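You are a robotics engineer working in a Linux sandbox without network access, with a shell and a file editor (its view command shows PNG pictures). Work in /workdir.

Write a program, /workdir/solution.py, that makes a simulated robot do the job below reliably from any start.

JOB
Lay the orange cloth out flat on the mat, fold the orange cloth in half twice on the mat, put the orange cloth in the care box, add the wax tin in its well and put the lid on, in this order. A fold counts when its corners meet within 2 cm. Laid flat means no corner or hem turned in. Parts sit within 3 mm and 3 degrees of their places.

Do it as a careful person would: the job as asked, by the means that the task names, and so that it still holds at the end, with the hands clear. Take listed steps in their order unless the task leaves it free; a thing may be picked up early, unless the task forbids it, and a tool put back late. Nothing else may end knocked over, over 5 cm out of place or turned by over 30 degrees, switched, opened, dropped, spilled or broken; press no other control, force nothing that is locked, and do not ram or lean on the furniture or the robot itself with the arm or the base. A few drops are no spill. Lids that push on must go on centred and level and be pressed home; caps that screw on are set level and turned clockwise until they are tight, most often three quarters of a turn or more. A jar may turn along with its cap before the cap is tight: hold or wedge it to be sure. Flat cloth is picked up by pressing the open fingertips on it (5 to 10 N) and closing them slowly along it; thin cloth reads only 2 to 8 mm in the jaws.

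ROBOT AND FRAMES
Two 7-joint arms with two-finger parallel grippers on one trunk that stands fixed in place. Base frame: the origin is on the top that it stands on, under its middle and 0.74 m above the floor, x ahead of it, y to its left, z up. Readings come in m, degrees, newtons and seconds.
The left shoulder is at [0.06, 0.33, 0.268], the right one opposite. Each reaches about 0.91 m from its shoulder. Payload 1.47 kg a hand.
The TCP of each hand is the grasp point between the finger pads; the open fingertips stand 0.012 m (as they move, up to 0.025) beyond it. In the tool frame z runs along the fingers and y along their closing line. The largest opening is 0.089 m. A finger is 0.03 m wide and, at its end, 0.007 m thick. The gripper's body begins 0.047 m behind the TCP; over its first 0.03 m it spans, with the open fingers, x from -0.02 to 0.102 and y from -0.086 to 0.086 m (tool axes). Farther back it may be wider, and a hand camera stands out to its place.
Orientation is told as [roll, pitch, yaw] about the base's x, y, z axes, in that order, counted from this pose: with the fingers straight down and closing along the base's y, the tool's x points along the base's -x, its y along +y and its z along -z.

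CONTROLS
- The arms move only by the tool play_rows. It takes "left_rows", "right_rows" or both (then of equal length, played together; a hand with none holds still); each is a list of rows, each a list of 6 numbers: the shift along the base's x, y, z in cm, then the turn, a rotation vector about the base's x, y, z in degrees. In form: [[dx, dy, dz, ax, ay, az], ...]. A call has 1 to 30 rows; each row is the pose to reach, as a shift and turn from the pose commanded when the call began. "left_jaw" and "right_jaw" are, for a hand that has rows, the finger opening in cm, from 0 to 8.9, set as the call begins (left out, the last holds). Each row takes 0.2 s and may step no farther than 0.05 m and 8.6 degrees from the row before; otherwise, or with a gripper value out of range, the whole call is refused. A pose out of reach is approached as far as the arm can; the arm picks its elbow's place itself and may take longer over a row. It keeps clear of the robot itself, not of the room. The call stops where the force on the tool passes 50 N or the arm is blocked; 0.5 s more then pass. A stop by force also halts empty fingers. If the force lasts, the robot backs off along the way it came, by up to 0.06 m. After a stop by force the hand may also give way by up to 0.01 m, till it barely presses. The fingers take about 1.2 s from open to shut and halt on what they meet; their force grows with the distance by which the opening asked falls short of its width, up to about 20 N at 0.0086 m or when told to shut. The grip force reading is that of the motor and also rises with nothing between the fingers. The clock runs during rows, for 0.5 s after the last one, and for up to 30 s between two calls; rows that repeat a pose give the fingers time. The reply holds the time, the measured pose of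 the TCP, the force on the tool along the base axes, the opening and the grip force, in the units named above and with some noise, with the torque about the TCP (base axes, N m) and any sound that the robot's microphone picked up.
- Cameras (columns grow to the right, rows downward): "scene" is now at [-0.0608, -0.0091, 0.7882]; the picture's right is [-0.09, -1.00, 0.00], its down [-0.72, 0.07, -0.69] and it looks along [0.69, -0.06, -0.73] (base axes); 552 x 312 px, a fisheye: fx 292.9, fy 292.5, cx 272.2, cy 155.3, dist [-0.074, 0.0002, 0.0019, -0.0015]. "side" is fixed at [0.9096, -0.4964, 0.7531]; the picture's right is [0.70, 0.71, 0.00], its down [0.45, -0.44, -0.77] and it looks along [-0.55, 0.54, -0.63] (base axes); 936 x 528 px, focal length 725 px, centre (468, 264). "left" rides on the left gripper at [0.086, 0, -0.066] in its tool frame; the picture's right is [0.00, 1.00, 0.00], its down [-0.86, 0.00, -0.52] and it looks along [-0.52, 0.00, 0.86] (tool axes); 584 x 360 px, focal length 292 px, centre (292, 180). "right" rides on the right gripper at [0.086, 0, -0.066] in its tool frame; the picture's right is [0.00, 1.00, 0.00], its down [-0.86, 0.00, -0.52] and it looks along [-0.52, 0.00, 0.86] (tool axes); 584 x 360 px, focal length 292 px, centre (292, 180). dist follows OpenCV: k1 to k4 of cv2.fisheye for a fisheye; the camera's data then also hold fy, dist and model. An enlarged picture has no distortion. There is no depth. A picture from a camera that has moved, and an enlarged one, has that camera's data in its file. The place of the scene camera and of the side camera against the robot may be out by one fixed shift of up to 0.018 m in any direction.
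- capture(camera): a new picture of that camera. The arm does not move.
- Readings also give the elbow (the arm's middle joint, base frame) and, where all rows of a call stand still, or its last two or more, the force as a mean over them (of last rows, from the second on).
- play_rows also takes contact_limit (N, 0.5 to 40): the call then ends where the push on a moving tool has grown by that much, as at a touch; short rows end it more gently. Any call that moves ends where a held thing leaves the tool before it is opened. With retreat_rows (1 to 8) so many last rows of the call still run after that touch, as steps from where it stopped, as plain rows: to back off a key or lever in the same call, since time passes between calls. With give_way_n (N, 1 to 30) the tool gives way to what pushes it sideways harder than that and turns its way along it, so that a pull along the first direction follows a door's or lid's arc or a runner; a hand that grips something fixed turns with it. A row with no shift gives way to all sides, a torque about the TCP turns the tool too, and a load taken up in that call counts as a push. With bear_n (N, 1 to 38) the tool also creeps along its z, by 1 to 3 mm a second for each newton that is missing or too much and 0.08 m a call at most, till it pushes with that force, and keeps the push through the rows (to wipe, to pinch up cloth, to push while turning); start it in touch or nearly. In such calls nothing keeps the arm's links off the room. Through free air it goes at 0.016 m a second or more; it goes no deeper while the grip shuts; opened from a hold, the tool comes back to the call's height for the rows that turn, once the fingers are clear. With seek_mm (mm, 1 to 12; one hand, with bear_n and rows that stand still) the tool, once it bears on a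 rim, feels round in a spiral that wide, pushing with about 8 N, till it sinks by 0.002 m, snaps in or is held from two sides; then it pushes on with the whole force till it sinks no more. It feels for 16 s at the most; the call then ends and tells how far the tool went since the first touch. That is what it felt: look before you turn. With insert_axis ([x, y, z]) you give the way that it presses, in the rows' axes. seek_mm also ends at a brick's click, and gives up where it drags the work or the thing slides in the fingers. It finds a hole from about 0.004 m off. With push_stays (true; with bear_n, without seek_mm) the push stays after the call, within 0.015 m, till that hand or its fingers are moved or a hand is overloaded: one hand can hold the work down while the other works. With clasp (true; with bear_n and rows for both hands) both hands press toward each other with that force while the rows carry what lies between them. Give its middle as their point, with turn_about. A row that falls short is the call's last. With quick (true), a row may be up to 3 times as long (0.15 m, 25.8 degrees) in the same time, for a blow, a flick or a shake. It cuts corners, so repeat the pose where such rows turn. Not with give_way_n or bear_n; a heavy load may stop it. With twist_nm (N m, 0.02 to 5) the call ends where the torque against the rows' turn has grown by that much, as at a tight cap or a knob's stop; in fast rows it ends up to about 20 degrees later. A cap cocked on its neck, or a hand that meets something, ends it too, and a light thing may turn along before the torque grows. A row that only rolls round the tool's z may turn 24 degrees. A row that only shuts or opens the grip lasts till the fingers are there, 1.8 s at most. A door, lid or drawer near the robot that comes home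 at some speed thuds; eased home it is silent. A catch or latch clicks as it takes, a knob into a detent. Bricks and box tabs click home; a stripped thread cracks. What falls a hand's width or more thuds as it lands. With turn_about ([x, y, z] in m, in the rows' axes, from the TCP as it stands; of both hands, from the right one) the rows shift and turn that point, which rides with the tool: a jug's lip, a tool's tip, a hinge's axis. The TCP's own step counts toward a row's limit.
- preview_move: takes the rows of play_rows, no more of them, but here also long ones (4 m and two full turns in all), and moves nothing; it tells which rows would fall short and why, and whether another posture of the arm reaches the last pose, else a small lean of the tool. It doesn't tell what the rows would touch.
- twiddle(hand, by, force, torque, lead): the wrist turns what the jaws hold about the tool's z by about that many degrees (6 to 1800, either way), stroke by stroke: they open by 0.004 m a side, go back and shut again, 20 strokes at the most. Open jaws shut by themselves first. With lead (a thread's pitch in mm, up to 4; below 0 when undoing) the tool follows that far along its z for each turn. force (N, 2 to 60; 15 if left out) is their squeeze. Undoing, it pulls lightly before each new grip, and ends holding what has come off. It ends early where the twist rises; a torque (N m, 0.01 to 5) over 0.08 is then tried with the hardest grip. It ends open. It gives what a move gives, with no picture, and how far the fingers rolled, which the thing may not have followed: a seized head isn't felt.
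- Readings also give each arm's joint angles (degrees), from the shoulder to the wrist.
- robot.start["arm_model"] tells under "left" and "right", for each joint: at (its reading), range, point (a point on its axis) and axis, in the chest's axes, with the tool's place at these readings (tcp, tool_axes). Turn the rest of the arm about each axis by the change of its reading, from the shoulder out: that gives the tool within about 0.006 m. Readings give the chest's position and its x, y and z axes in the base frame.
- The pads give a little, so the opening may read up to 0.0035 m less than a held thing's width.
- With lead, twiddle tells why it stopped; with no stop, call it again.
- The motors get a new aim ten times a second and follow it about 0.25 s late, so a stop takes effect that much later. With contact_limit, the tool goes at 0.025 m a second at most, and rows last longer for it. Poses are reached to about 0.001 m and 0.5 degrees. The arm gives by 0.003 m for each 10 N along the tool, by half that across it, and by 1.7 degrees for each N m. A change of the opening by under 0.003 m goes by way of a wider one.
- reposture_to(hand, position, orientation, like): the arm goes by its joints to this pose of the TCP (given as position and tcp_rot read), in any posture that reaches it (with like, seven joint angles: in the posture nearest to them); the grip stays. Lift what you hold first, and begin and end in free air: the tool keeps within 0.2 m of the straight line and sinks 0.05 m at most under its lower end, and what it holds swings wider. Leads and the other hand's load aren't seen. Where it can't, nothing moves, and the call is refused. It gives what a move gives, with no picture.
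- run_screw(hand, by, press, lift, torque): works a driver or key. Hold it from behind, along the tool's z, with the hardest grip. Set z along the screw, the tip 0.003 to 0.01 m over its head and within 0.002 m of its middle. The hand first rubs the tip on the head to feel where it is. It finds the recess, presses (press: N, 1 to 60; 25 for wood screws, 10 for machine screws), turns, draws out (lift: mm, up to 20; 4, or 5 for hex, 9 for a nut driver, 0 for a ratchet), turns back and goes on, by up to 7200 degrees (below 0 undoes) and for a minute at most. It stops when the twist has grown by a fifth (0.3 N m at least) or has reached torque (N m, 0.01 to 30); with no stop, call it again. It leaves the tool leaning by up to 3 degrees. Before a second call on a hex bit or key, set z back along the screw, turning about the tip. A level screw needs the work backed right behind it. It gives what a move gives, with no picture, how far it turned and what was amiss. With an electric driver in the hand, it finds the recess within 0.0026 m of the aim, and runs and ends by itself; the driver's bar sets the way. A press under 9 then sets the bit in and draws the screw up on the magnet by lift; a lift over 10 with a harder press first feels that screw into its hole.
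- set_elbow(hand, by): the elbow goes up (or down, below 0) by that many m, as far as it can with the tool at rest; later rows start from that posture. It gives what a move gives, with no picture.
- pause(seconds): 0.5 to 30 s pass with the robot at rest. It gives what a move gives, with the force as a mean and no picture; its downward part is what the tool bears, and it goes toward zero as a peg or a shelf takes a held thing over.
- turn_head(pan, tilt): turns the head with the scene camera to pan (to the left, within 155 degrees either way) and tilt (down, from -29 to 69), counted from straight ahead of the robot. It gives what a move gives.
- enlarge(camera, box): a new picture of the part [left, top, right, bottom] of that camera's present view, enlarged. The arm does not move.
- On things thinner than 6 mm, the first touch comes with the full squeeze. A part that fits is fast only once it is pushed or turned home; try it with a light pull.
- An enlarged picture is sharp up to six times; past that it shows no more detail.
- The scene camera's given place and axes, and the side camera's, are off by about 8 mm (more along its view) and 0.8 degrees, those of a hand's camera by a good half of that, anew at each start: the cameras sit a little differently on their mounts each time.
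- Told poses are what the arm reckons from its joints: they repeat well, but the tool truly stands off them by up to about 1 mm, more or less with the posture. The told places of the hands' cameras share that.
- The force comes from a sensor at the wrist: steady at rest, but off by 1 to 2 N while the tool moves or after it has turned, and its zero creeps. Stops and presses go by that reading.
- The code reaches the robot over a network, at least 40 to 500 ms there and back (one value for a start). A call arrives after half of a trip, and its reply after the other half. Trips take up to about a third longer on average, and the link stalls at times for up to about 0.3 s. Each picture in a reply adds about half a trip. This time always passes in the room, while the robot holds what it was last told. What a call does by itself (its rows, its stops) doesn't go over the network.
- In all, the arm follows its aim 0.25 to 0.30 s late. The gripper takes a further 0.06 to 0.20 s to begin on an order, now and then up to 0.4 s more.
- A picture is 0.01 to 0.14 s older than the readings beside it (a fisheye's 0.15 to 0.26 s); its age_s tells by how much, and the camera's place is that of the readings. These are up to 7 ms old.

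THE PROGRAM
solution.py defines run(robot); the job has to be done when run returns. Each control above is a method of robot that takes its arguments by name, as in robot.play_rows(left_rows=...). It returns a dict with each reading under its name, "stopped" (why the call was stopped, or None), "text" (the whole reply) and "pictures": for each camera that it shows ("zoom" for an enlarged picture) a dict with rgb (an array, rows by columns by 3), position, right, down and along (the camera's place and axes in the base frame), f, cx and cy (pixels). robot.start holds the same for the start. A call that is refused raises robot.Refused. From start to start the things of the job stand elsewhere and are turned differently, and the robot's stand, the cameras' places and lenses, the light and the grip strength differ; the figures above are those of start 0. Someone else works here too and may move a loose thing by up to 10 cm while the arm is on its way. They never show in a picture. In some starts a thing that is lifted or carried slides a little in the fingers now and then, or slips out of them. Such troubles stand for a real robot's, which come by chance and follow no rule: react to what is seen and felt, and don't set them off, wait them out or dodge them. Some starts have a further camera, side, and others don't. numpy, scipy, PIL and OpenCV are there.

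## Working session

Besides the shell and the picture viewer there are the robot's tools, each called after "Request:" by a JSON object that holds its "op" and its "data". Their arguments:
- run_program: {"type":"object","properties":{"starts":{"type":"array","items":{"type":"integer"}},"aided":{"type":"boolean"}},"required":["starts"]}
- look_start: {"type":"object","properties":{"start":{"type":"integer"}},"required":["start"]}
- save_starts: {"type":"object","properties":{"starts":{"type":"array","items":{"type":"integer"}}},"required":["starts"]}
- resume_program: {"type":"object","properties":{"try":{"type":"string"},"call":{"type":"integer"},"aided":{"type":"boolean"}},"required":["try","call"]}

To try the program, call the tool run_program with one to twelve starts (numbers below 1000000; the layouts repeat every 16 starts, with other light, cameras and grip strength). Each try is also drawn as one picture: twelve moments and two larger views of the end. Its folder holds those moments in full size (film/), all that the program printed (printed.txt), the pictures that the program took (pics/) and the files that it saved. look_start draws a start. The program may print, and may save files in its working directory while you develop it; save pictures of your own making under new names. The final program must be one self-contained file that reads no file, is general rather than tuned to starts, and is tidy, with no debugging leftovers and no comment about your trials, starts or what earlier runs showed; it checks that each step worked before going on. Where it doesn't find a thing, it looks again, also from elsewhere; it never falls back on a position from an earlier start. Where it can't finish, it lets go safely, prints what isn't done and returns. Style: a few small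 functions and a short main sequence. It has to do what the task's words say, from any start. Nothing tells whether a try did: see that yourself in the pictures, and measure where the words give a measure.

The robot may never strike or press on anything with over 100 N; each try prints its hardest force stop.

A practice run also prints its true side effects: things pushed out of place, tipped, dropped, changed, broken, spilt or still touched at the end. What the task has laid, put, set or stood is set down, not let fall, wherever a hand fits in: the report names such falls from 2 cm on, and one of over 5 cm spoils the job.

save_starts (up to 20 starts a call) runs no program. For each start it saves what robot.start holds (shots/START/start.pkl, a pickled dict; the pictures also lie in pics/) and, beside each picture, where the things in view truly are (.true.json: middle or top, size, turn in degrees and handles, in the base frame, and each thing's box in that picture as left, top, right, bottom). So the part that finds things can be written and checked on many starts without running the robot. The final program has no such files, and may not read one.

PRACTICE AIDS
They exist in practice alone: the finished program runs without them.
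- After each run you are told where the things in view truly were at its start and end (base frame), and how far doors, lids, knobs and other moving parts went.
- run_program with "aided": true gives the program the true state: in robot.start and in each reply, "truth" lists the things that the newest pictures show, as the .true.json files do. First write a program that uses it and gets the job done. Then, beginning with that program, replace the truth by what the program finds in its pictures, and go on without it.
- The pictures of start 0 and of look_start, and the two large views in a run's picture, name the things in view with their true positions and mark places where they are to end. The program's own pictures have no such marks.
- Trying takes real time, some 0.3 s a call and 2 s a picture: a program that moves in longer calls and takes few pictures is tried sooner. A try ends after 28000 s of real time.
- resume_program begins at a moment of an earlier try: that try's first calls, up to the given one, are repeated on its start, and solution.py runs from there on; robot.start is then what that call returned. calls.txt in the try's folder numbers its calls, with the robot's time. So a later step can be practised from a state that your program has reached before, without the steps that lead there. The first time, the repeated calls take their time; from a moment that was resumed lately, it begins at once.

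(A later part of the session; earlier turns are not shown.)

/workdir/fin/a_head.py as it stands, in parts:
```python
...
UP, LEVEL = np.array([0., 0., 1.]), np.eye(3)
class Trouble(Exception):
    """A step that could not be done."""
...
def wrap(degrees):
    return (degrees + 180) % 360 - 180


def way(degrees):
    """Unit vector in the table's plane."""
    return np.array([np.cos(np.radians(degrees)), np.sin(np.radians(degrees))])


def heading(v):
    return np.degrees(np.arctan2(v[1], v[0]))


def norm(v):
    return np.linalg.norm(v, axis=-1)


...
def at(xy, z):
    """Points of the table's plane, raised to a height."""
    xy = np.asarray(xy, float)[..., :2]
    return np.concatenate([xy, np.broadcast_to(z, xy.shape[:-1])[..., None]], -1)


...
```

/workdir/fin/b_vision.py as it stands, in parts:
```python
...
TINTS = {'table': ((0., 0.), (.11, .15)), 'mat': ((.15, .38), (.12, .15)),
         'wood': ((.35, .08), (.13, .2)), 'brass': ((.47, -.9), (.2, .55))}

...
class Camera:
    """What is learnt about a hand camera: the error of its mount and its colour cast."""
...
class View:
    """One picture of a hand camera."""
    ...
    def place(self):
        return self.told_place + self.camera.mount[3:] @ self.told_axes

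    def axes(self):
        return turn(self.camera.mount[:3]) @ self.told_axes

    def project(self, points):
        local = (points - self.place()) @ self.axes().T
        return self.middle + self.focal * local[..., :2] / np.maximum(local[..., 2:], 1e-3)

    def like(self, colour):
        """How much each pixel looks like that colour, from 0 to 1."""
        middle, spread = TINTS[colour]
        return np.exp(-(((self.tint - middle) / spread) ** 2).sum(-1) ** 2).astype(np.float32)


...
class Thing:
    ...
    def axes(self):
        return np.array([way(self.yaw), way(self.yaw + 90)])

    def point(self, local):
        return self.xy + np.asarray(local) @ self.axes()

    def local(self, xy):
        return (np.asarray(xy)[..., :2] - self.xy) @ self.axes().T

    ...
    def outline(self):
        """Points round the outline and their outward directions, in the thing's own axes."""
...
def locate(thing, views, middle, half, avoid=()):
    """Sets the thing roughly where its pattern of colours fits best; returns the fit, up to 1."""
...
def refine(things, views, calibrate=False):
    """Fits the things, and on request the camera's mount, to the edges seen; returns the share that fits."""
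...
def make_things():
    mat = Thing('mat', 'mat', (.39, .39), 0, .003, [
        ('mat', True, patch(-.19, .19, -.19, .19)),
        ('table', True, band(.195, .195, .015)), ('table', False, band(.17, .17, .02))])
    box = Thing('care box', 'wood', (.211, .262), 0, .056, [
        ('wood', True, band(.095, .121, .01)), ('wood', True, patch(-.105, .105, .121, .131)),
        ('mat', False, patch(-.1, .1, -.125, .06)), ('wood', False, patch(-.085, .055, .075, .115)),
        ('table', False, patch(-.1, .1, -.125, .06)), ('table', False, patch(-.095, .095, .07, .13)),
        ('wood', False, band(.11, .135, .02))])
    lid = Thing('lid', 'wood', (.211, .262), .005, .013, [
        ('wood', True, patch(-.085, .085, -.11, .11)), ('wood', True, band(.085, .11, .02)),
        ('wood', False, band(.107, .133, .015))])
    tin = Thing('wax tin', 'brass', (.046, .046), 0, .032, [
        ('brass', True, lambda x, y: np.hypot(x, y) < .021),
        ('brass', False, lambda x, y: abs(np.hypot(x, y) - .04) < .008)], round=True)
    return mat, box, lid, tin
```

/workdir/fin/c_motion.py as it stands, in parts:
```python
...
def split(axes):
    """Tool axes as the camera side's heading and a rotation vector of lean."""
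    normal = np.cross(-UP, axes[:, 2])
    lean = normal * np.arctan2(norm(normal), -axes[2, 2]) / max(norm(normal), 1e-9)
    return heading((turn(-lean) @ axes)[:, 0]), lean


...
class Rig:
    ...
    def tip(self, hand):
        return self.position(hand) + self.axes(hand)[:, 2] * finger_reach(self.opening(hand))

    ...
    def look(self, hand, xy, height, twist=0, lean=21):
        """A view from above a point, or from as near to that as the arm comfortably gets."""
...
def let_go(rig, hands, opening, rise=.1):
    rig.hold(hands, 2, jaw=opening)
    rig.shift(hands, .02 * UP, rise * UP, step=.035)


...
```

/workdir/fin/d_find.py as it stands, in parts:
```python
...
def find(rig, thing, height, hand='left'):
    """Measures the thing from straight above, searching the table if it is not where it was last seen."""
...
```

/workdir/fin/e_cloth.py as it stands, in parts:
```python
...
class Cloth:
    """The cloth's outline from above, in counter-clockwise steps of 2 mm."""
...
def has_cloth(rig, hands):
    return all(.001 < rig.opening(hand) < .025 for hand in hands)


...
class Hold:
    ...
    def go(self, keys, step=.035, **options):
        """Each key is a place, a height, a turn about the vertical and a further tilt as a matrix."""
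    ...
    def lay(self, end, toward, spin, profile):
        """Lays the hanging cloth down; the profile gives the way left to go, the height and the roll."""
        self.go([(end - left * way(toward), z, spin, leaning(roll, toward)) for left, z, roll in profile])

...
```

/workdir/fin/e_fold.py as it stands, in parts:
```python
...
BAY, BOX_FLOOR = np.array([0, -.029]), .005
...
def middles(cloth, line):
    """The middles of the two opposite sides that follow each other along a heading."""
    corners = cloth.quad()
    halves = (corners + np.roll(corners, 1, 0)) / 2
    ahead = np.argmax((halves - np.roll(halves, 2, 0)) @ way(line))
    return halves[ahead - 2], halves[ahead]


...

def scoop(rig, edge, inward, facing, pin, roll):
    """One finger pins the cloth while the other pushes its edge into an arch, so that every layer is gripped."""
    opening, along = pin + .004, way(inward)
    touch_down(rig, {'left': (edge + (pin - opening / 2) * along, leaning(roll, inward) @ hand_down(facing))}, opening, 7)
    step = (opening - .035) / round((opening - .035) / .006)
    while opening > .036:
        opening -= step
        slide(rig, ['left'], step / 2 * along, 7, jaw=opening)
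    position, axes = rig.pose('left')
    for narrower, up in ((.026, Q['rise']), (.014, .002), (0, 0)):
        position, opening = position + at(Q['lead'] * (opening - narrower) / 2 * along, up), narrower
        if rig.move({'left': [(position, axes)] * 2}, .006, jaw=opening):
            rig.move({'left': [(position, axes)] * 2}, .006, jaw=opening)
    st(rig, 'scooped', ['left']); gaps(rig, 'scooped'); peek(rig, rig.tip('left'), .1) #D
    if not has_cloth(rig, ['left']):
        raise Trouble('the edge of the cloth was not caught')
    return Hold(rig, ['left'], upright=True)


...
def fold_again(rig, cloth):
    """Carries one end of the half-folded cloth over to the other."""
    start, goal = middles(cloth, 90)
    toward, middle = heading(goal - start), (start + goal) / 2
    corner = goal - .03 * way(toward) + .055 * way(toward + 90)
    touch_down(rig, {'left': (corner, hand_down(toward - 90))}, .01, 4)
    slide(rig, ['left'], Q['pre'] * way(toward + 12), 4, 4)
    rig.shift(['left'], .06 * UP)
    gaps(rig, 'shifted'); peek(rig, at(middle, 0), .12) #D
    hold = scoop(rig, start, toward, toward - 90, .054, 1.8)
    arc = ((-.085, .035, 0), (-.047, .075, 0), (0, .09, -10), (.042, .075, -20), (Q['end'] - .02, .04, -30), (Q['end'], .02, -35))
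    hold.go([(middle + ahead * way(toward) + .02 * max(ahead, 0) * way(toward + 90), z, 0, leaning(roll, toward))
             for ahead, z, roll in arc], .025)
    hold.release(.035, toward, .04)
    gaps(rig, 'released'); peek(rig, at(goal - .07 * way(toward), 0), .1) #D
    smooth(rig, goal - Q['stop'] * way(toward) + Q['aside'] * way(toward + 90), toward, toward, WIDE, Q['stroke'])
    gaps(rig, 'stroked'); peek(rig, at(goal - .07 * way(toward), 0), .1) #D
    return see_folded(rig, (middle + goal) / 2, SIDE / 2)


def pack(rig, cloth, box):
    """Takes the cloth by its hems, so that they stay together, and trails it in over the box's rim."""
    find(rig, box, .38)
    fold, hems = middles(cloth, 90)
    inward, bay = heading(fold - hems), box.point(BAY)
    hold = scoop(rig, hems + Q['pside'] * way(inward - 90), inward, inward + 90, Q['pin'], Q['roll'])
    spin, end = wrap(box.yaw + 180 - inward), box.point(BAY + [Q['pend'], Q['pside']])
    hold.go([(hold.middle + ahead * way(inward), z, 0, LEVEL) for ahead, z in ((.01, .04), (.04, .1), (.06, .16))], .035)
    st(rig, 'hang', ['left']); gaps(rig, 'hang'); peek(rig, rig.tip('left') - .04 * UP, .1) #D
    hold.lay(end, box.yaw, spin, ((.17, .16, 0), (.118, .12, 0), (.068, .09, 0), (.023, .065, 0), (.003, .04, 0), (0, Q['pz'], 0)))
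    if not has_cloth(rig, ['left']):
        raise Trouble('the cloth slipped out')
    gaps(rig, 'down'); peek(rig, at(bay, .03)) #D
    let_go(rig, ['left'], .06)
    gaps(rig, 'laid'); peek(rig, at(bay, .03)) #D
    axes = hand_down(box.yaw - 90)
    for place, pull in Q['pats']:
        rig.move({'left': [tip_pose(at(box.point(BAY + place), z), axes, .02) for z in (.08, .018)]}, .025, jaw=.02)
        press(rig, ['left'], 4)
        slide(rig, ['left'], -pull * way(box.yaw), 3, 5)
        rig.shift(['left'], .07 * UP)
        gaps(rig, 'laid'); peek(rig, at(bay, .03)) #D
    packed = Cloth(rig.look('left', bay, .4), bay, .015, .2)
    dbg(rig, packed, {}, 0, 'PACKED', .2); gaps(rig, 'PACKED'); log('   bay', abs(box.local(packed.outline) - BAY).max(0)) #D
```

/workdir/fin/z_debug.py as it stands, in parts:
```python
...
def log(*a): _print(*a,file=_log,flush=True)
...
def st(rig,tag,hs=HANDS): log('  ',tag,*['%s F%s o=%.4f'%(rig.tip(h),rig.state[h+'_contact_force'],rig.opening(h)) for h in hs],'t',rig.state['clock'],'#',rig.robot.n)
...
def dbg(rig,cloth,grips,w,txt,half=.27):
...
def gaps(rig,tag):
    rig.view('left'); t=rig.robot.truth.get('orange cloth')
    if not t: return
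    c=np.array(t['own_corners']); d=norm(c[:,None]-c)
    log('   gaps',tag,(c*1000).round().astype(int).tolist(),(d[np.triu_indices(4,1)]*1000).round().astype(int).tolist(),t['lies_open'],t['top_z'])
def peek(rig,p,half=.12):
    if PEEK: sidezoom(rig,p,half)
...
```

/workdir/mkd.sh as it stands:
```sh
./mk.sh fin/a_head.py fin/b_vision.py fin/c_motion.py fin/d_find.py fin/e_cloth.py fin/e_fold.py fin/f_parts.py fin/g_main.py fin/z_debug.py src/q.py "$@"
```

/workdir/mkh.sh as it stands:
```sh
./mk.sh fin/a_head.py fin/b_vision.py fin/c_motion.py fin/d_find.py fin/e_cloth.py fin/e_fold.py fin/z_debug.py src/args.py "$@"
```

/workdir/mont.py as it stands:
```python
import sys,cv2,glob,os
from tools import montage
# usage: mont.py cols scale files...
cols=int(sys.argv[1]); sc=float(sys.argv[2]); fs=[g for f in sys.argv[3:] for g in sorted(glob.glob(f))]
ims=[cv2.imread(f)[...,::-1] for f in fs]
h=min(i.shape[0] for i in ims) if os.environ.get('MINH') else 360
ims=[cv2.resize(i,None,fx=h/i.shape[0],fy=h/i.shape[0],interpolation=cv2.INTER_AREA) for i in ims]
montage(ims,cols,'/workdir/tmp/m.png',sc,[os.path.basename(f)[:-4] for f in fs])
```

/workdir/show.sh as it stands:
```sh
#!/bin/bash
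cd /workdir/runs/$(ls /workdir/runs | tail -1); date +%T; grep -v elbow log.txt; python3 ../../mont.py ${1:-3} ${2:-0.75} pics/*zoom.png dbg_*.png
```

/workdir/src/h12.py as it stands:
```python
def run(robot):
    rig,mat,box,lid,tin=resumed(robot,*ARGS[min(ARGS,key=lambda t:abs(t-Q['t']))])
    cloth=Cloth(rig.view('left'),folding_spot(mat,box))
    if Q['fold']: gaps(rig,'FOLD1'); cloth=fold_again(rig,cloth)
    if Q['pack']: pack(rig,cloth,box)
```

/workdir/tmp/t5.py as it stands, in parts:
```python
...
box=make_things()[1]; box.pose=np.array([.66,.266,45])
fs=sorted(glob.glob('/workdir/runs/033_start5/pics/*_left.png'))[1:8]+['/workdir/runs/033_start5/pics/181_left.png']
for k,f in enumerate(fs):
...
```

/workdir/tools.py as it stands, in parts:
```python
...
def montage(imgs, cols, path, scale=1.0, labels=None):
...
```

```bash
cd /workdir && cat tools.py | head -60; cat dbg.py; ls runs/053_start2 runs/053_start2/pics | head -150; grep -n -E "sight wax|last look|TROUBLE put_tin|found wax|tin plan" runs/053_start2/log.txt | head -60
```

```text
import cv2, numpy as np, pickle, json, glob
def montage(imgs, cols, path, scale=1.0, labels=None):
    h=max(i.shape[0] for i in imgs); w=max(i.shape[1] for i in imgs)
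    rows=(len(imgs)+cols-1)//cols
    M=np.zeros((rows*h,cols*w,3),np.uint8)
    for k,i in enumerate(imgs):
        if i.ndim==2: i=np.dstack([i]*3)
        i=np.ascontiguousarray(i).copy()
        if labels: cv2.putText(i,str(labels[k]),(5,25),0,0.8,(255,255,0),2)
        M[(k//cols)*h:(k//cols)*h+i.shape[0],(k%cols)*w:(k%cols)*w+i.shape[1]]=i
    if scale!=1: M=cv2.resize(M,None,fx=scale,fy=scale,interpolation=cv2.INTER_AREA if scale<1 else cv2.INTER_CUBIC)
    cv2.imwrite(path,M[...,::-1])
def start(i): return pickle.load(open(f'/workdir/shots/{i}/start.pkl','rb'))
import sys,cv2,glob,os,numpy as np
# usage: dbg.py runprefix size [pattern] [starts]
pre=sys.argv[1]; S=int(sys.argv[2]); pat=sys.argv[3] if len(sys.argv)>3 else 'dbg_*.png'
ds=sorted(glob.glob(f'/workdir/runs/{pre}_start*'),key=lambda d:int(d.split('start')[-1]))
if len(sys.argv)>4: ds=[d for d in ds if d.split('start')[-1] in sys.argv[4].split(',')]
rows=[]
for d in ds:
    ims=[cv2.resize(cv2.imread(f),(S,S),interpolation=cv2.INTER_AREA) for p in pat.split(',') for f in sorted(glob.glob(d+'/'+p))]
    if ims: cv2.putText(ims[0],d.split('start')[-1],(3,18),0,.6,(0,255,255),2); rows.append(ims)
per=max(1,1950//S); lines=[[]]
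for r in rows:
    if lines[-1] and len(lines[-1])+len(r)>per: lines.append([])
    for im in r:
        if len(lines[-1])==per: lines.append([])
        lines[-1].append(im)
n=max(len(l) for l in lines)
cv2.imwrite('/workdir/tmp/m.png',np.vstack([np.hstack(l+[np.zeros((S,S,3),np.uint8)]*(n-len(l))) for l in lines]))
runs/053_start2:
calls.txt
dbg_00.png
dbg_01.png
dbg_02.png
dbg_03.png
dbg_04.png
dbg_05.png
dbg_06.png
dbg_07.png
dbg_08.png
dbg_09.png
dbg_10.png
dbg_11.png
dbg_12.png
film
film.png
log.txt
pics
printed.txt
solution.py
trace.txt

runs/053_start2/pics:
000_left.json
000_left.png
000_right.json
000_right.png
000_scene.json
000_scene.png
000_side.json
000_side.png
006_left.json
006_left.png
008_left.json
008_left.png
012_left.json
012_left.png
015_left.json
015_left.png
017_left.json
017_left.png
024_right.json
024_right.png
046_left.json
046_left.png
057_left.json
057_left.png
065_left.json
065_left.png
075_left.json
075_left.png
083_left.json
083_left.png
085_left.json
085_left.png
095_left.json
095_left.png
103_left.json
103_left.png
112_left.json
112_left.png
119_left.json
119_left.png
132_left.json
132_left.png
141_left.json
141_left.png
148_left.json
148_left.png
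158_left.json
158_left.png
164_left.json
164_left.png
176_left.json
176_left.png
191_left.json
191_left.png
192_left.json
192_left.png
206_left.json
206_left.png
211_left.json
211_left.png
220_left.json
220_left.png
221_left.json
221_left.png
223_left.json
223_left.png
237_left.json
237_left.png
239_left.json
239_left.png
244_left.json
244_left.png
252_left.json
252_left.png
253_left.json
253_left.png
255_left.json
255_left.png
257_left.json
257_left.png
260_left.json
260_left.png
266_left.json
266_left.png
268_left.json
268_left.png
272_left.json
272_left.png
274_left.json
274_left.png
277_left.json
277_left.png
279_left.json
279_left.png
283_left.json
283_left.png
285_left.json
285_left.png
288_right.json
288_right.png
291_right.json
291_right.png
294_left.json
294_left.png
296_left.json
296_left.png
298_left.json
298_left.png
300_left.json
300_left.png
303_left.json
303_left.png
305_left.json
305_left.png
307_left.json
307_left.png
311_left.json
311_left.png
313_left.json
313_left.png
316_left.json
316_left.png
318_left.json
318_left.png
321_left.json
321_left.png
94:   sight wax tin 0.73 [0.2425 0.3325 0.    ]
95:   found wax tin [  -0.0004   -0.0003 -104.1663]
96:   tin plan left (np.float64(-0.08748982408385154), array([ 0.0004,  0.2618, -0.    ])) True
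97:   sight wax tin 0.77 [0.2391 0.3322 0.    ]
98:   last look [0.0016 0.    ] [   0.0012   -0.0003 -134.6153]
104:TROUBLE put_tin 459.7 the wax tin did not stay in the hand
107:   sight wax tin 0.87 [0.3057 0.3372 0.    ]
108:   sight wax tin 0.87 [0.3025 0.3425 0.    ]
109:   sight wax tin 0.87 [0.3025 0.3425 0.    ]
110:   sight wax tin 0.87 [0.3025 0.3425 0.    ]
111:   sight wax tin 0.86 [0.3025 0.3425 0.    ]
112:   sight wax tin 0.87 [0.3025 0.3425 0.    ]
113:TROUBLE put_tin 508.2 the wax tin was not found
116:   sight wax tin 0.87 [0.3025 0.3425 0.    ]
117:   sight wax tin 0.89 [0.3025 0.3425 0.    ]
118:   sight wax tin 0.87 [0.3025 0.3425 0.    ]
119:   sight wax tin 0.88 [0.3025 0.3375 0.    ]
120:   sight wax tin 0.88 [0.3025 0.3375 0.    ]
121:   sight wax tin 0.88 [0.3025 0.3425 0.    ]
122:TROUBLE put_tin 559.2 the wax tin was not found
125:   sight wax tin 0.87 [0.3025 0.3425 0.    ]
126:   sight wax tin 0.86 [0.3025 0.3425 0.    ]
127:   sight wax tin 0.87 [0.3025 0.3425 0.    ]
128:   sight wax tin 0.85 [0.3025 0.3425 0.    ]
129:   sight wax tin 0.87 [0.3025 0.3425 0.    ]
130:   sight wax tin 0.87 [0.3025 0.3425 0.    ]
131:TROUBLE put_tin 607.1 the wax tin was not found
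134:   sight wax tin 0.87 [0.3025 0.3425 0.    ]
135:   sight wax tin 0.85 [0.3025 0.3375 0.    ]
136:   sight wax tin 0.87 [0.3025 0.3425 0.    ]
137:   sight wax tin 0.88 [0.3025 0.3425 0.    ]
138:   sight wax tin 0.87 [0.3025 0.3375 0.    ]
139:   sight wax tin 0.86 [0.3025 0.3425 0.    ]
140:TROUBLE put_tin 656.5 the wax tin was not found
143:   sight wax tin 0.87 [0.3025 0.3425 0.    ]
144:   sight wax tin 0.85 [0.3025 0.3425 0.    ]
145:   sight wax tin 0.86 [0.3025 0.3375 0.    ]
146:   sight wax tin 0.87 [0.3025 0.3425 0.    ]
147:   sight wax tin 0.87 [0.3025 0.3425 0.    ]
148:   sight wax tin 0.86 [0.3025 0.3425 0.    ]
149:TROUBLE put_tin 706.6 the wax tin was not found
152:   sight wax tin 0.86 [0.3025 0.3425 0.    ]
153:   sight wax tin 0.87 [0.3025 0.3425 0.    ]
154:   sight wax tin 0.86 [0.3025 0.3375 0.    ]
155:   sight wax tin 0.85 [0.3025 0.3425 0.    ]
156:   sight wax tin 0.87 [0.3025 0.3425 0.    ]
157:   sight wax tin 0.86 [0.3025 0.3425 0.    ]
158:TROUBLE put_tin 756.1 the wax tin was not found
161:   sight wax tin 0.88 [0.3025 0.3425 0.    ]
162:   sight wax tin 0.87 [0.3025 0.3425 0.    ]
163:   sight wax tin 0.88 [0.3025 0.3425 0.    ]
164:   sight wax tin 0.87 [0.3025 0.3375 0.    ]
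165:   sight wax tin 0.87 [0.3025 0.3425 0.    ]
166:   sight wax tin 0.85 [0.3025 0.3425 0.    ]
167:TROUBLE put_tin 808.6 the wax tin was not found
```

```bash
cd /workdir && grep -n -E "^#|FOLD" runs/055_start5/log.txt; tail -50 runs/055_start5/calls.txt | cut -c1-150; cat src/args.py | cut -c1-200 | head
```

```text
1:   gaps FOLD1 [[300, -87, 6], [297, 208, 6], [296, 209, 4], [295, -85, 5]] [295, 296, 5, 2, 293, 294] 0.54 0.011
7:#0 call 41 t 361 FOLDED share 0.265
10:   gaps FOLD2 [[294, 211, 8], [297, 217, 5], [296, 209, 4], [293, 205, 10]] [7, 5, 6, 8, 14, 8] 0.28 0.024
21:#1 call 87 t 420 PACKED share 0.315
165 357.0 s enlarge
166 361.1 s play_rows
167 361.3 s capture
168 361.8 s capture
169 364.9 s play_rows
170 365.1 s capture
171 369.8 s play_rows
172 371.0 s play_rows
173 373.3 s play_rows
174 374.5 s play_rows
175 375.9 s play_rows
176 377.2 s play_rows
177 378.6 s play_rows
178 380.0 s play_rows
179 381.3 s play_rows
180 382.7 s play_rows
181 384.1 s play_rows
182 385.4 s play_rows
183 385.6 s capture
184 385.9 s enlarge
185 387.8 s play_rows
186 388.0 s capture
187 388.3 s enlarge
188 393.0 s play_rows
189 393.2 s capture
190 393.6 s enlarge
191 396.4 s play_rows
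192 398.1 s play_rows
193 398.3 s capture
194 398.7 s enlarge
195 400.8 s play_rows
196 401.9 s play_rows
197 403.1 s play_rows
198 404.2 s play_rows
199 406.0 s play_rows
200 407.3 s play_rows
201 407.5 s capture
202 407.8 s enlarge
203 409.9 s play_rows
204 411.1 s play_rows
205 412.2 s play_rows
206 413.4 s play_rows
207 414.5 s play_rows
208 416.3 s play_rows
209 417.6 s play_rows
210 417.8 s capture
211 418.1 s enlarge
212 420.3 s play_rows
213 420.6 s capture
214 420.9 s capture
ARGS={444.0: [[0.4033, 0.0633, 45.0153], [0.00442, 0.00324, -0.00701, -0.00167, -0.00263, 0.00627], [-0.3525, -0.1704], [0.66063, 0.2656, 45.0153]], 243.8: [[0.2893, 0.1298, 89.9603], [-0.0051, -0.000
```

```bash
cd /workdir && cp fin/e_fold.py old/e_fold_H.py && python3 - <<'E'
s=open('fin/e_fold.py').read()
i=s.index('def pack(')
s=s[:i]+'''def pack(rig, cloth, box):
    """Takes the cloth by its first fold and trails it in over the box's far rim."""
    find(rig, box, .38)
    hems, fold = middles(cloth, 0)
    inward, bay = heading(hems - fold), box.point(BAY)
    hold = scoop(rig, fold + Q['pside'] * way(inward - 90), inward, inward - 90, Q['pin'], Q['roll'], Q['prise'], Q['plead'])
    spin, end = wrap(box.yaw - inward), box.point(BAY - [Q['pend'], -Q['pside']* -1])
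    hold.go([(hold.middle, z, 0, LEVEL) for z in (.04, .19)], .035)
    st(rig, 'hang', ['left']); gaps(rig, 'hang'); peek(rig, rig.tip('left') - .04 * UP, .1) #D
    hold.lay(end, box.yaw + 180, spin, ((.168, .19, 0), (.168, .16, 0), (.118, .12, 0), (.068, .09, 0), (.023, .065, 0), (.003, .04, 0), (0, Q['pz'], 0)))
    if not has_cloth(rig, ['left']):
        raise Trouble('the cloth slipped out')
    gaps(rig, 'down'); peek(rig, at(bay, .03)) #D
    let_go(rig, ['left'], .05)
    gaps(rig, 'laid'); peek(rig, at(bay, .03)) #D
    packed = Cloth(rig.look('left', bay, .4), bay, .015, .2)
    dbg(rig, packed, {}, 0, 'PACKED', .2); gaps(rig, 'PACKED'); log('   bay', abs(box.local(packed.outline) - BAY).max(0)) #D


'''
s=s.replace("def scoop(rig, edge, inward, facing, pin, roll):","def scoop(rig, edge, inward, facing, pin, roll, rise, lead):").replace("((.026, Q['rise']),","((.026, rise),").replace("at(Q['lead'] * (opening","at(lead * (opening").replace("toward - 90, .054, 1.8)","toward - 90, .054, 1.8, .008, 1.4)")
s=s.replace("-Q['pside']* -1","Q['pside']")
open('fin/e_fold.py','w').write(s)
E
cat > src/q.py <<'E'
MOVES=16
Q=dict(t=266,fold=0,pack=1,end=.1,stop=.025,aside=.012,stroke=.008,pre=.009,pside=0,pin=.054,roll=1.8,prise=.006,plead=1.2,pend=.028,pz=.02)
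E
./mkh.sh src/q.py src/h12.py; grep -n "def pack" -A8 old/fin_1515/e_fold.py | head -30
```

```text
UNDEFINED WELL in truth
16:36:09
55:def pack(rig, cloth, box):
56-    """Takes the folded cloth by the corner where both folds meet and lays it along the bay's diagonal."""
57-    corners = cloth.quad()
58-    corner = corners[np.argmax(corners.sum(1))]
59-    outward = heading(corner - cloth.middle)
60-    xy = corner - P['grip_in'] * way(outward)
61-    bay = box.point(BAY)
62-    toward = min(box.yaw + np.array([45, 135, 225, 315]),
63-                 key=lambda side: max(norm(bay + reach * way(side) - SHOULDER['left']) for reach in (-.1, .07)) + abs(wrap(side - 60)) / 500)
```

Request:
{"op": "resume_program", "data": {"try": "055_start5", "call": 167, "aided": true}}

```text
start 5: the program ran to its end; ended at 404 s after 32 calls; force stops 0; side effects: none; picture: runs/056_start5/film.png
truly, at the start (base frame, m): orange cloth middle [0.236, -0.235, 0.024], its own corners [[0.205, -0.338, 0.001], [0.241, -0.246, 0.006], [0.192, -0.133, 0.001], [0.259, -0.289, 0.027]], 19% lying open; mat top [0.403, 0.064, 0.003], turned 45.0 degrees; care box top [0.681, 0.245, 0.005], turned 45.0 degrees; wax tin middle [0.091, -0.183, 0.016], turned 107.0 degrees; box lid middle [0.493, 0.57, 0.02], turned -161.0 degrees; oil flask middle [0.57, 0.312, 0.018], turned 45.0 degrees; care box middle [0.66, 0.266, 0.028], turned 45.0 degrees
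truly, at the end (base frame, m): orange cloth middle [0.683, 0.244, 0.009], its own corners [[0.782, 0.25, 0.01], [0.782, 0.251, 0.006], [0.778, 0.258, 0.006], [0.775, 0.264, 0.011]], 27% lying open; mat top [0.403, 0.064, 0.003], turned 45.0 degrees; care box top [0.681, 0.245, 0.005], turned 45.0 degrees; wax tin middle [0.091, -0.183, 0.016], turned 107.0 degrees; box lid middle [0.493, 0.57, 0.02], turned -161.0 degrees; care box middle [0.66, 0.266, 0.028], turned 45.0 degrees; oil flask middle [0.57, 0.312, 0.018], turned 45.0 degrees
```

```bash
cd /workdir && ./show.sh 3 0.6; python3 corners.py 056 2103
```

```text
16:40:34
   sight care box 0.90 [ 0.6628  0.2672 45.    ]
   found care box [ 0.001  -0.0012  0.0154]
   STOP #14 383.6 stopped in row 3 (left hand): the held thing left the tool; the commanded pose is now the measured one
   scooped [0.3908 0.1386 0.0146] F[2.5, 0.2, 3.7] o=0.0088 t 386.3 # 16
   gaps scooped [[286, 209, 8], [290, 214, 6], [296, 209, 4], [280, 196, 8]] [7, 11, 14, 8, 21, 21] 0.22 0.046
   hang [0.3879 0.1396 0.1877] F[0.0, 0.0, -0.1] o=0.0080 t 389.3 # 20
   gaps hang [[363, 202, 76], [381, 207, 70], [387, 198, 65], [366, 191, 75]] [20, 27, 11, 12, 22, 24] 0.08 0.213
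   gaps down [[783, 250, 10], [782, 252, 6], [778, 258, 6], [775, 266, 11]] [5, 10, 18, 7, 16, 10] 0.21 0.05
   gaps laid [[782, 250, 10], [782, 251, 6], [778, 258, 6], [775, 264, 11]] [4, 10, 16, 8, 16, 8] 0.27 0.022
#0 call 31 t 403 PACKED share 0.252
   own  [[0.782, 0.25, 0.01], [0.782, 0.251, 0.006], [0.778, 0.258, 0.006], [0.775, 0.264, 0.011]] 0.27 0.022
   quad [0.1457 0.1457 0.147  0.1558] [0.0035 0.0011 0.0073 0.0028]
   gaps PACKED [[782, 250, 10], [782, 251, 6], [778, 258, 6], [775, 264, 11]] [4, 10, 16, 8, 16, 8] 0.27 0.022
   bay [0.0841 0.0847]
== runs/056_start5
    scooped [0.3908 0.1386 0.0146] F[2.5, 0.2, 3.7] o=0.0088 t 386.3 # 16
  scooped   ( 296  209   4) ( 290  214   6) ( 286  209   8) ( 280  196   8) max 21 0.22 0.046
  hang      ( 387  198  65) ( 381  207  70) ( 363  202  76) ( 366  191  75) max 27 0.08 0.213
  down      (  58   77   6) (  66   76   6) (  68   75  10) (  51   81  11) max 18 0.21 0.05
  laid      (  58   77   6) (  66   75   6) (  67   74  10) (  52   79  11) max 16 0.27 0.022
  PACKED    (  58   77   6) (  66   75   6) (  67   74  10) (  52   79  11) max 16 0.27 0.022
```

View /workdir/tmp/m.png

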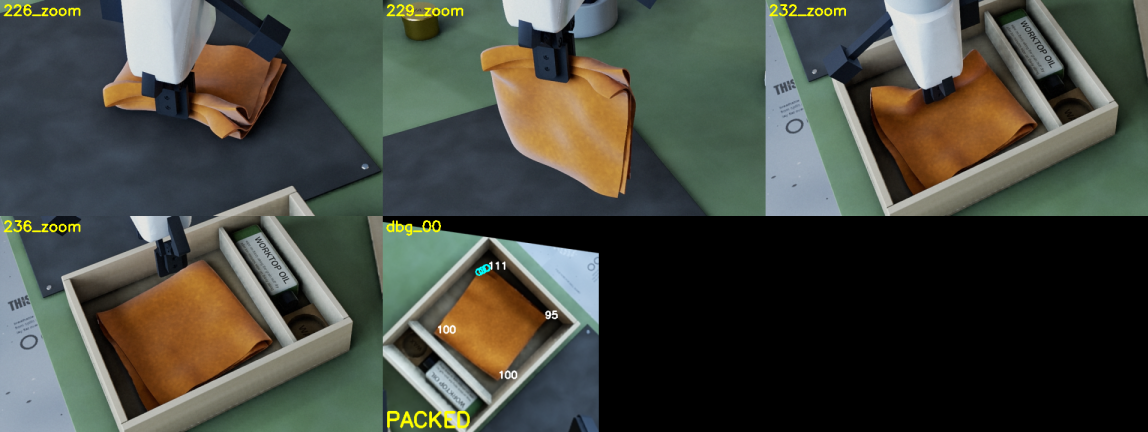

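```bash
cd /workdir && cat > tmp/tinv.py <<'E'
import sys,json,glob,re
exec(open('fin/a_head.py').read()+open('fin/b_vision.py').read())
from tools import montage
def load(f,cam):
    j=json.load(open(f[:-4]+'.json')); j['rgb']=cv2.imread(f)[...,::-1].copy(); return View(j,cam)
ims=[]
for st in (2,4,8,0,5,9):
    d='runs/053_start%d'%st; L=open(d+'/log.txt').read()
    cams={'left':Camera(),'right':Camera()}
    m=[l for l in L.splitlines() if l.startswith('mat ')][0]; lists=re.findall(r'\[[^\]]*\]',m); cams['left'].mount=np.array(json.loads(lists[1])); cams['left'].greens=[np.array(json.loads(lists[2]))]*5
    n0=int(re.findall(r'call (\d+) t \d+ (?:PACKED|side|hem|trail|diag)',L)[-1]); k=0; last=None
    for f in sorted(glob.glob(d+'/pics/*_left.png')+glob.glob(d+'/pics/*_right.png')):
        if int(f.split('/')[-1].split('_')[0])<n0: continue
        v=load(f,cams[f.split('_')[-1][:-4]]); tin=make_things()[3]
        if v.place()[2]>.4: continue
        c=v.place()+v.axes()[2]*(v.place()[2]/-v.axes()[2][2])
        fit=locate(tin,[v],c[:2],.12)
        if fit<.6: continue
        p=tin.xy; sh=refine([tin],[v])
        if last is not None and norm(last-v.place())<.02: continue
        last=v.place()
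        uv=v.project(at(tin.xy,.016)); r=int(.045*v.focal/norm(v.place()-at(tin.xy,.016)))
        im=cv2.warpAffine(v.rgb,np.array([[100/r,0,100-(uv[0]-.5)*100/r],[0,100/r,100-(uv[1]-.5)*100/r]]),(200,200),flags=cv2.INTER_CUBIC)
        lk=cv2.warpAffine(v.like('brass'),np.array([[100/r,0,100-(uv[0]-.5)*100/r],[0,100/r,100-(uv[1]-.5)*100/r]]),(200,200))
        for q in v.project(at(tin.point(tin.outline()[0][::3]),tin.top)): cv2.circle(im,tuple(((q-uv)*100/r+100).astype(int).tolist()),1,(0,255,255),-1)
        cv2.putText(im,'%d %s %.2f %.2f'%(st,f.split('/')[-1][:5],fit,sh),(2,14),0,.5,(255,255,255),1)
        ims.append(np.vstack([im,np.dstack([(lk*255).astype(np.uint8)]*3)])); k+=1
        if k>=4: break
montage(ims,9,'tmp/m.png')
E
PYTHONPATH=. python3 tmp/tinv.py
```

```text
Traceback (most recent call last):
  File "/workdir/tmp/tinv.py", line 2, in <module>
    exec(open('fin/a_head.py').read()+open('fin/b_vision.py').read())
    ~~~~^^^^^^^^^^^^^^^^^^^^^^^^^^^^^^^^^^^^^^^^^^^^^^^^^^^^^^^^^^^^^
  File "<string>", line 6, in <module>
ModuleNotFoundError: No module named 'cv2'
```

View /workdir/tmp/m.png

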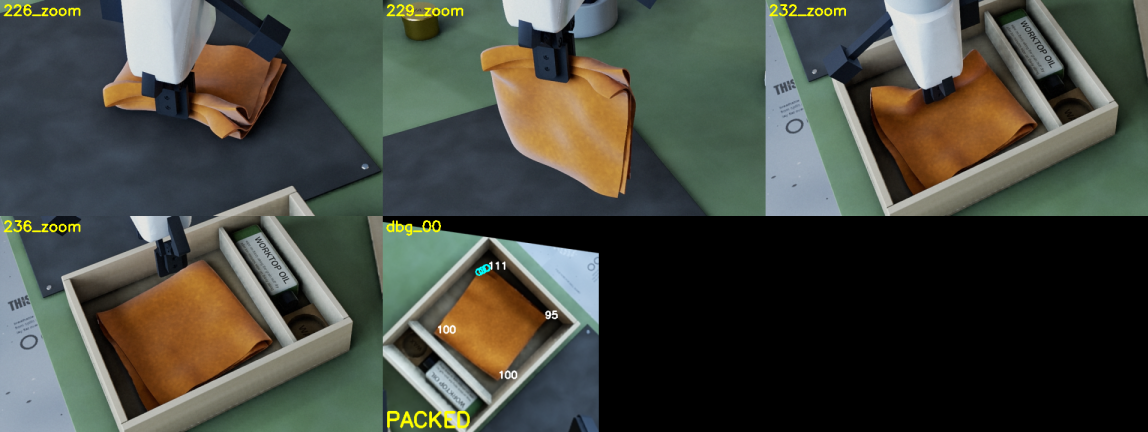

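```bash
cd /workdir && cp tmp/tinv.py tinv.py && python3 tinv.py
```

```text
(no output)
```

View /workdir/tmp/m.png

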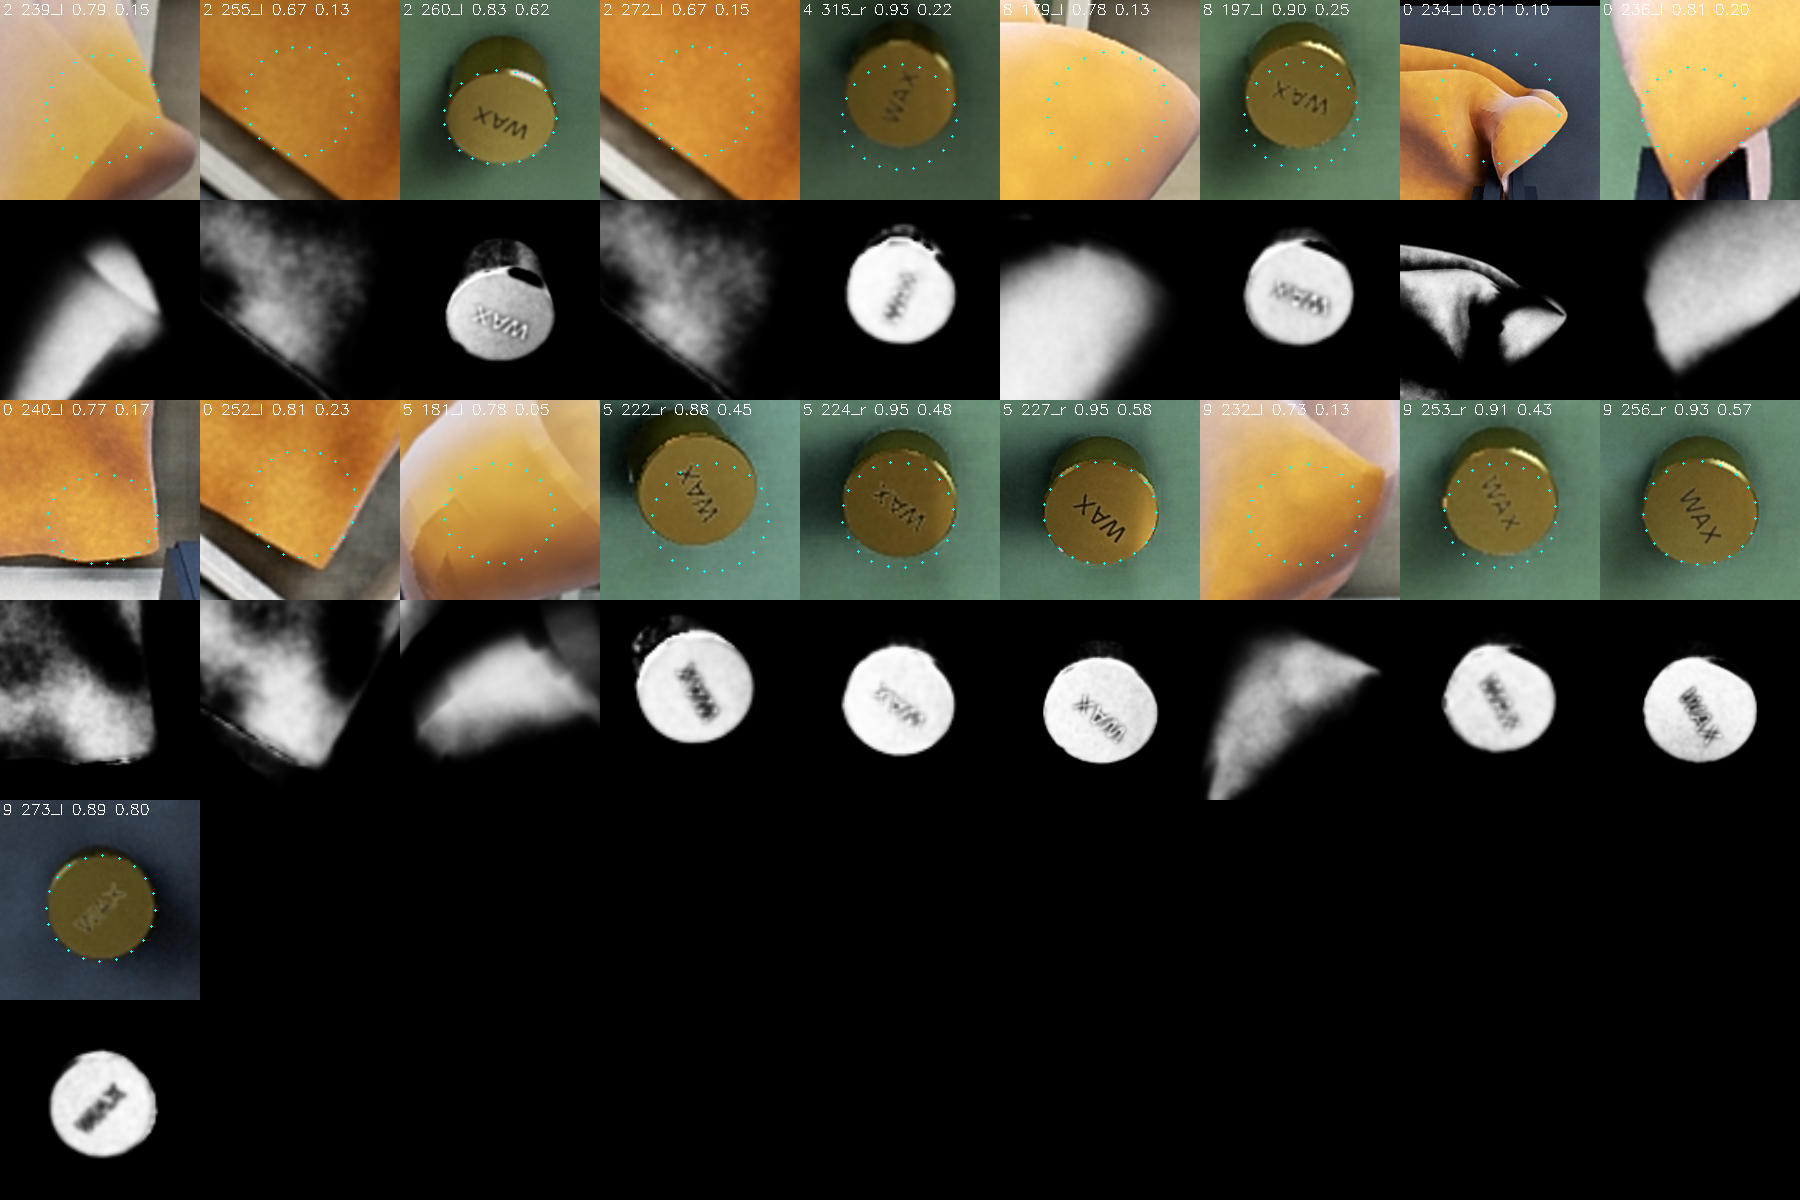

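```bash
cd /workdir && python3 - <<'E'
s=open('fin/b_vision.py').read()
s=s.replace("""'brass': ((.47, -.9), (.2, .55))}""","""'brass': ((.47, -.9), (.2, .55)),
         'cloth': ((1.05, -.7), (.4, .9))}""")
s=s.replace("""(.046, .046), 0, .032, [""","""(.046, .046), .032, .032, [""")
s=s.replace("""        ('brass', False, lambda x, y: abs(np.hypot(x, y) - .04) < .008)], round=True)""","""        ('brass', False, lambda x, y: abs(np.hypot(x, y) - .04) < .008),
        ('cloth', False, lambda x, y: np.hypot(x, y) < .04)], round=True)""")
open('fin/b_vision.py','w').write(s)
E
sed -i 's/if fit<.6: continue/if fit<.7: continue/; s/if k>=4: break/if k>=5: break/; s/for st in (2,4,8,0,5,9)/for st in (2,4,8,0,5,9,1,3,6,10,12,13)/; s/montage(ims,9,/montage([i[:200] for i in ims],10,/' tinv.py; python3 tinv.py
```

```text
(no output)
```

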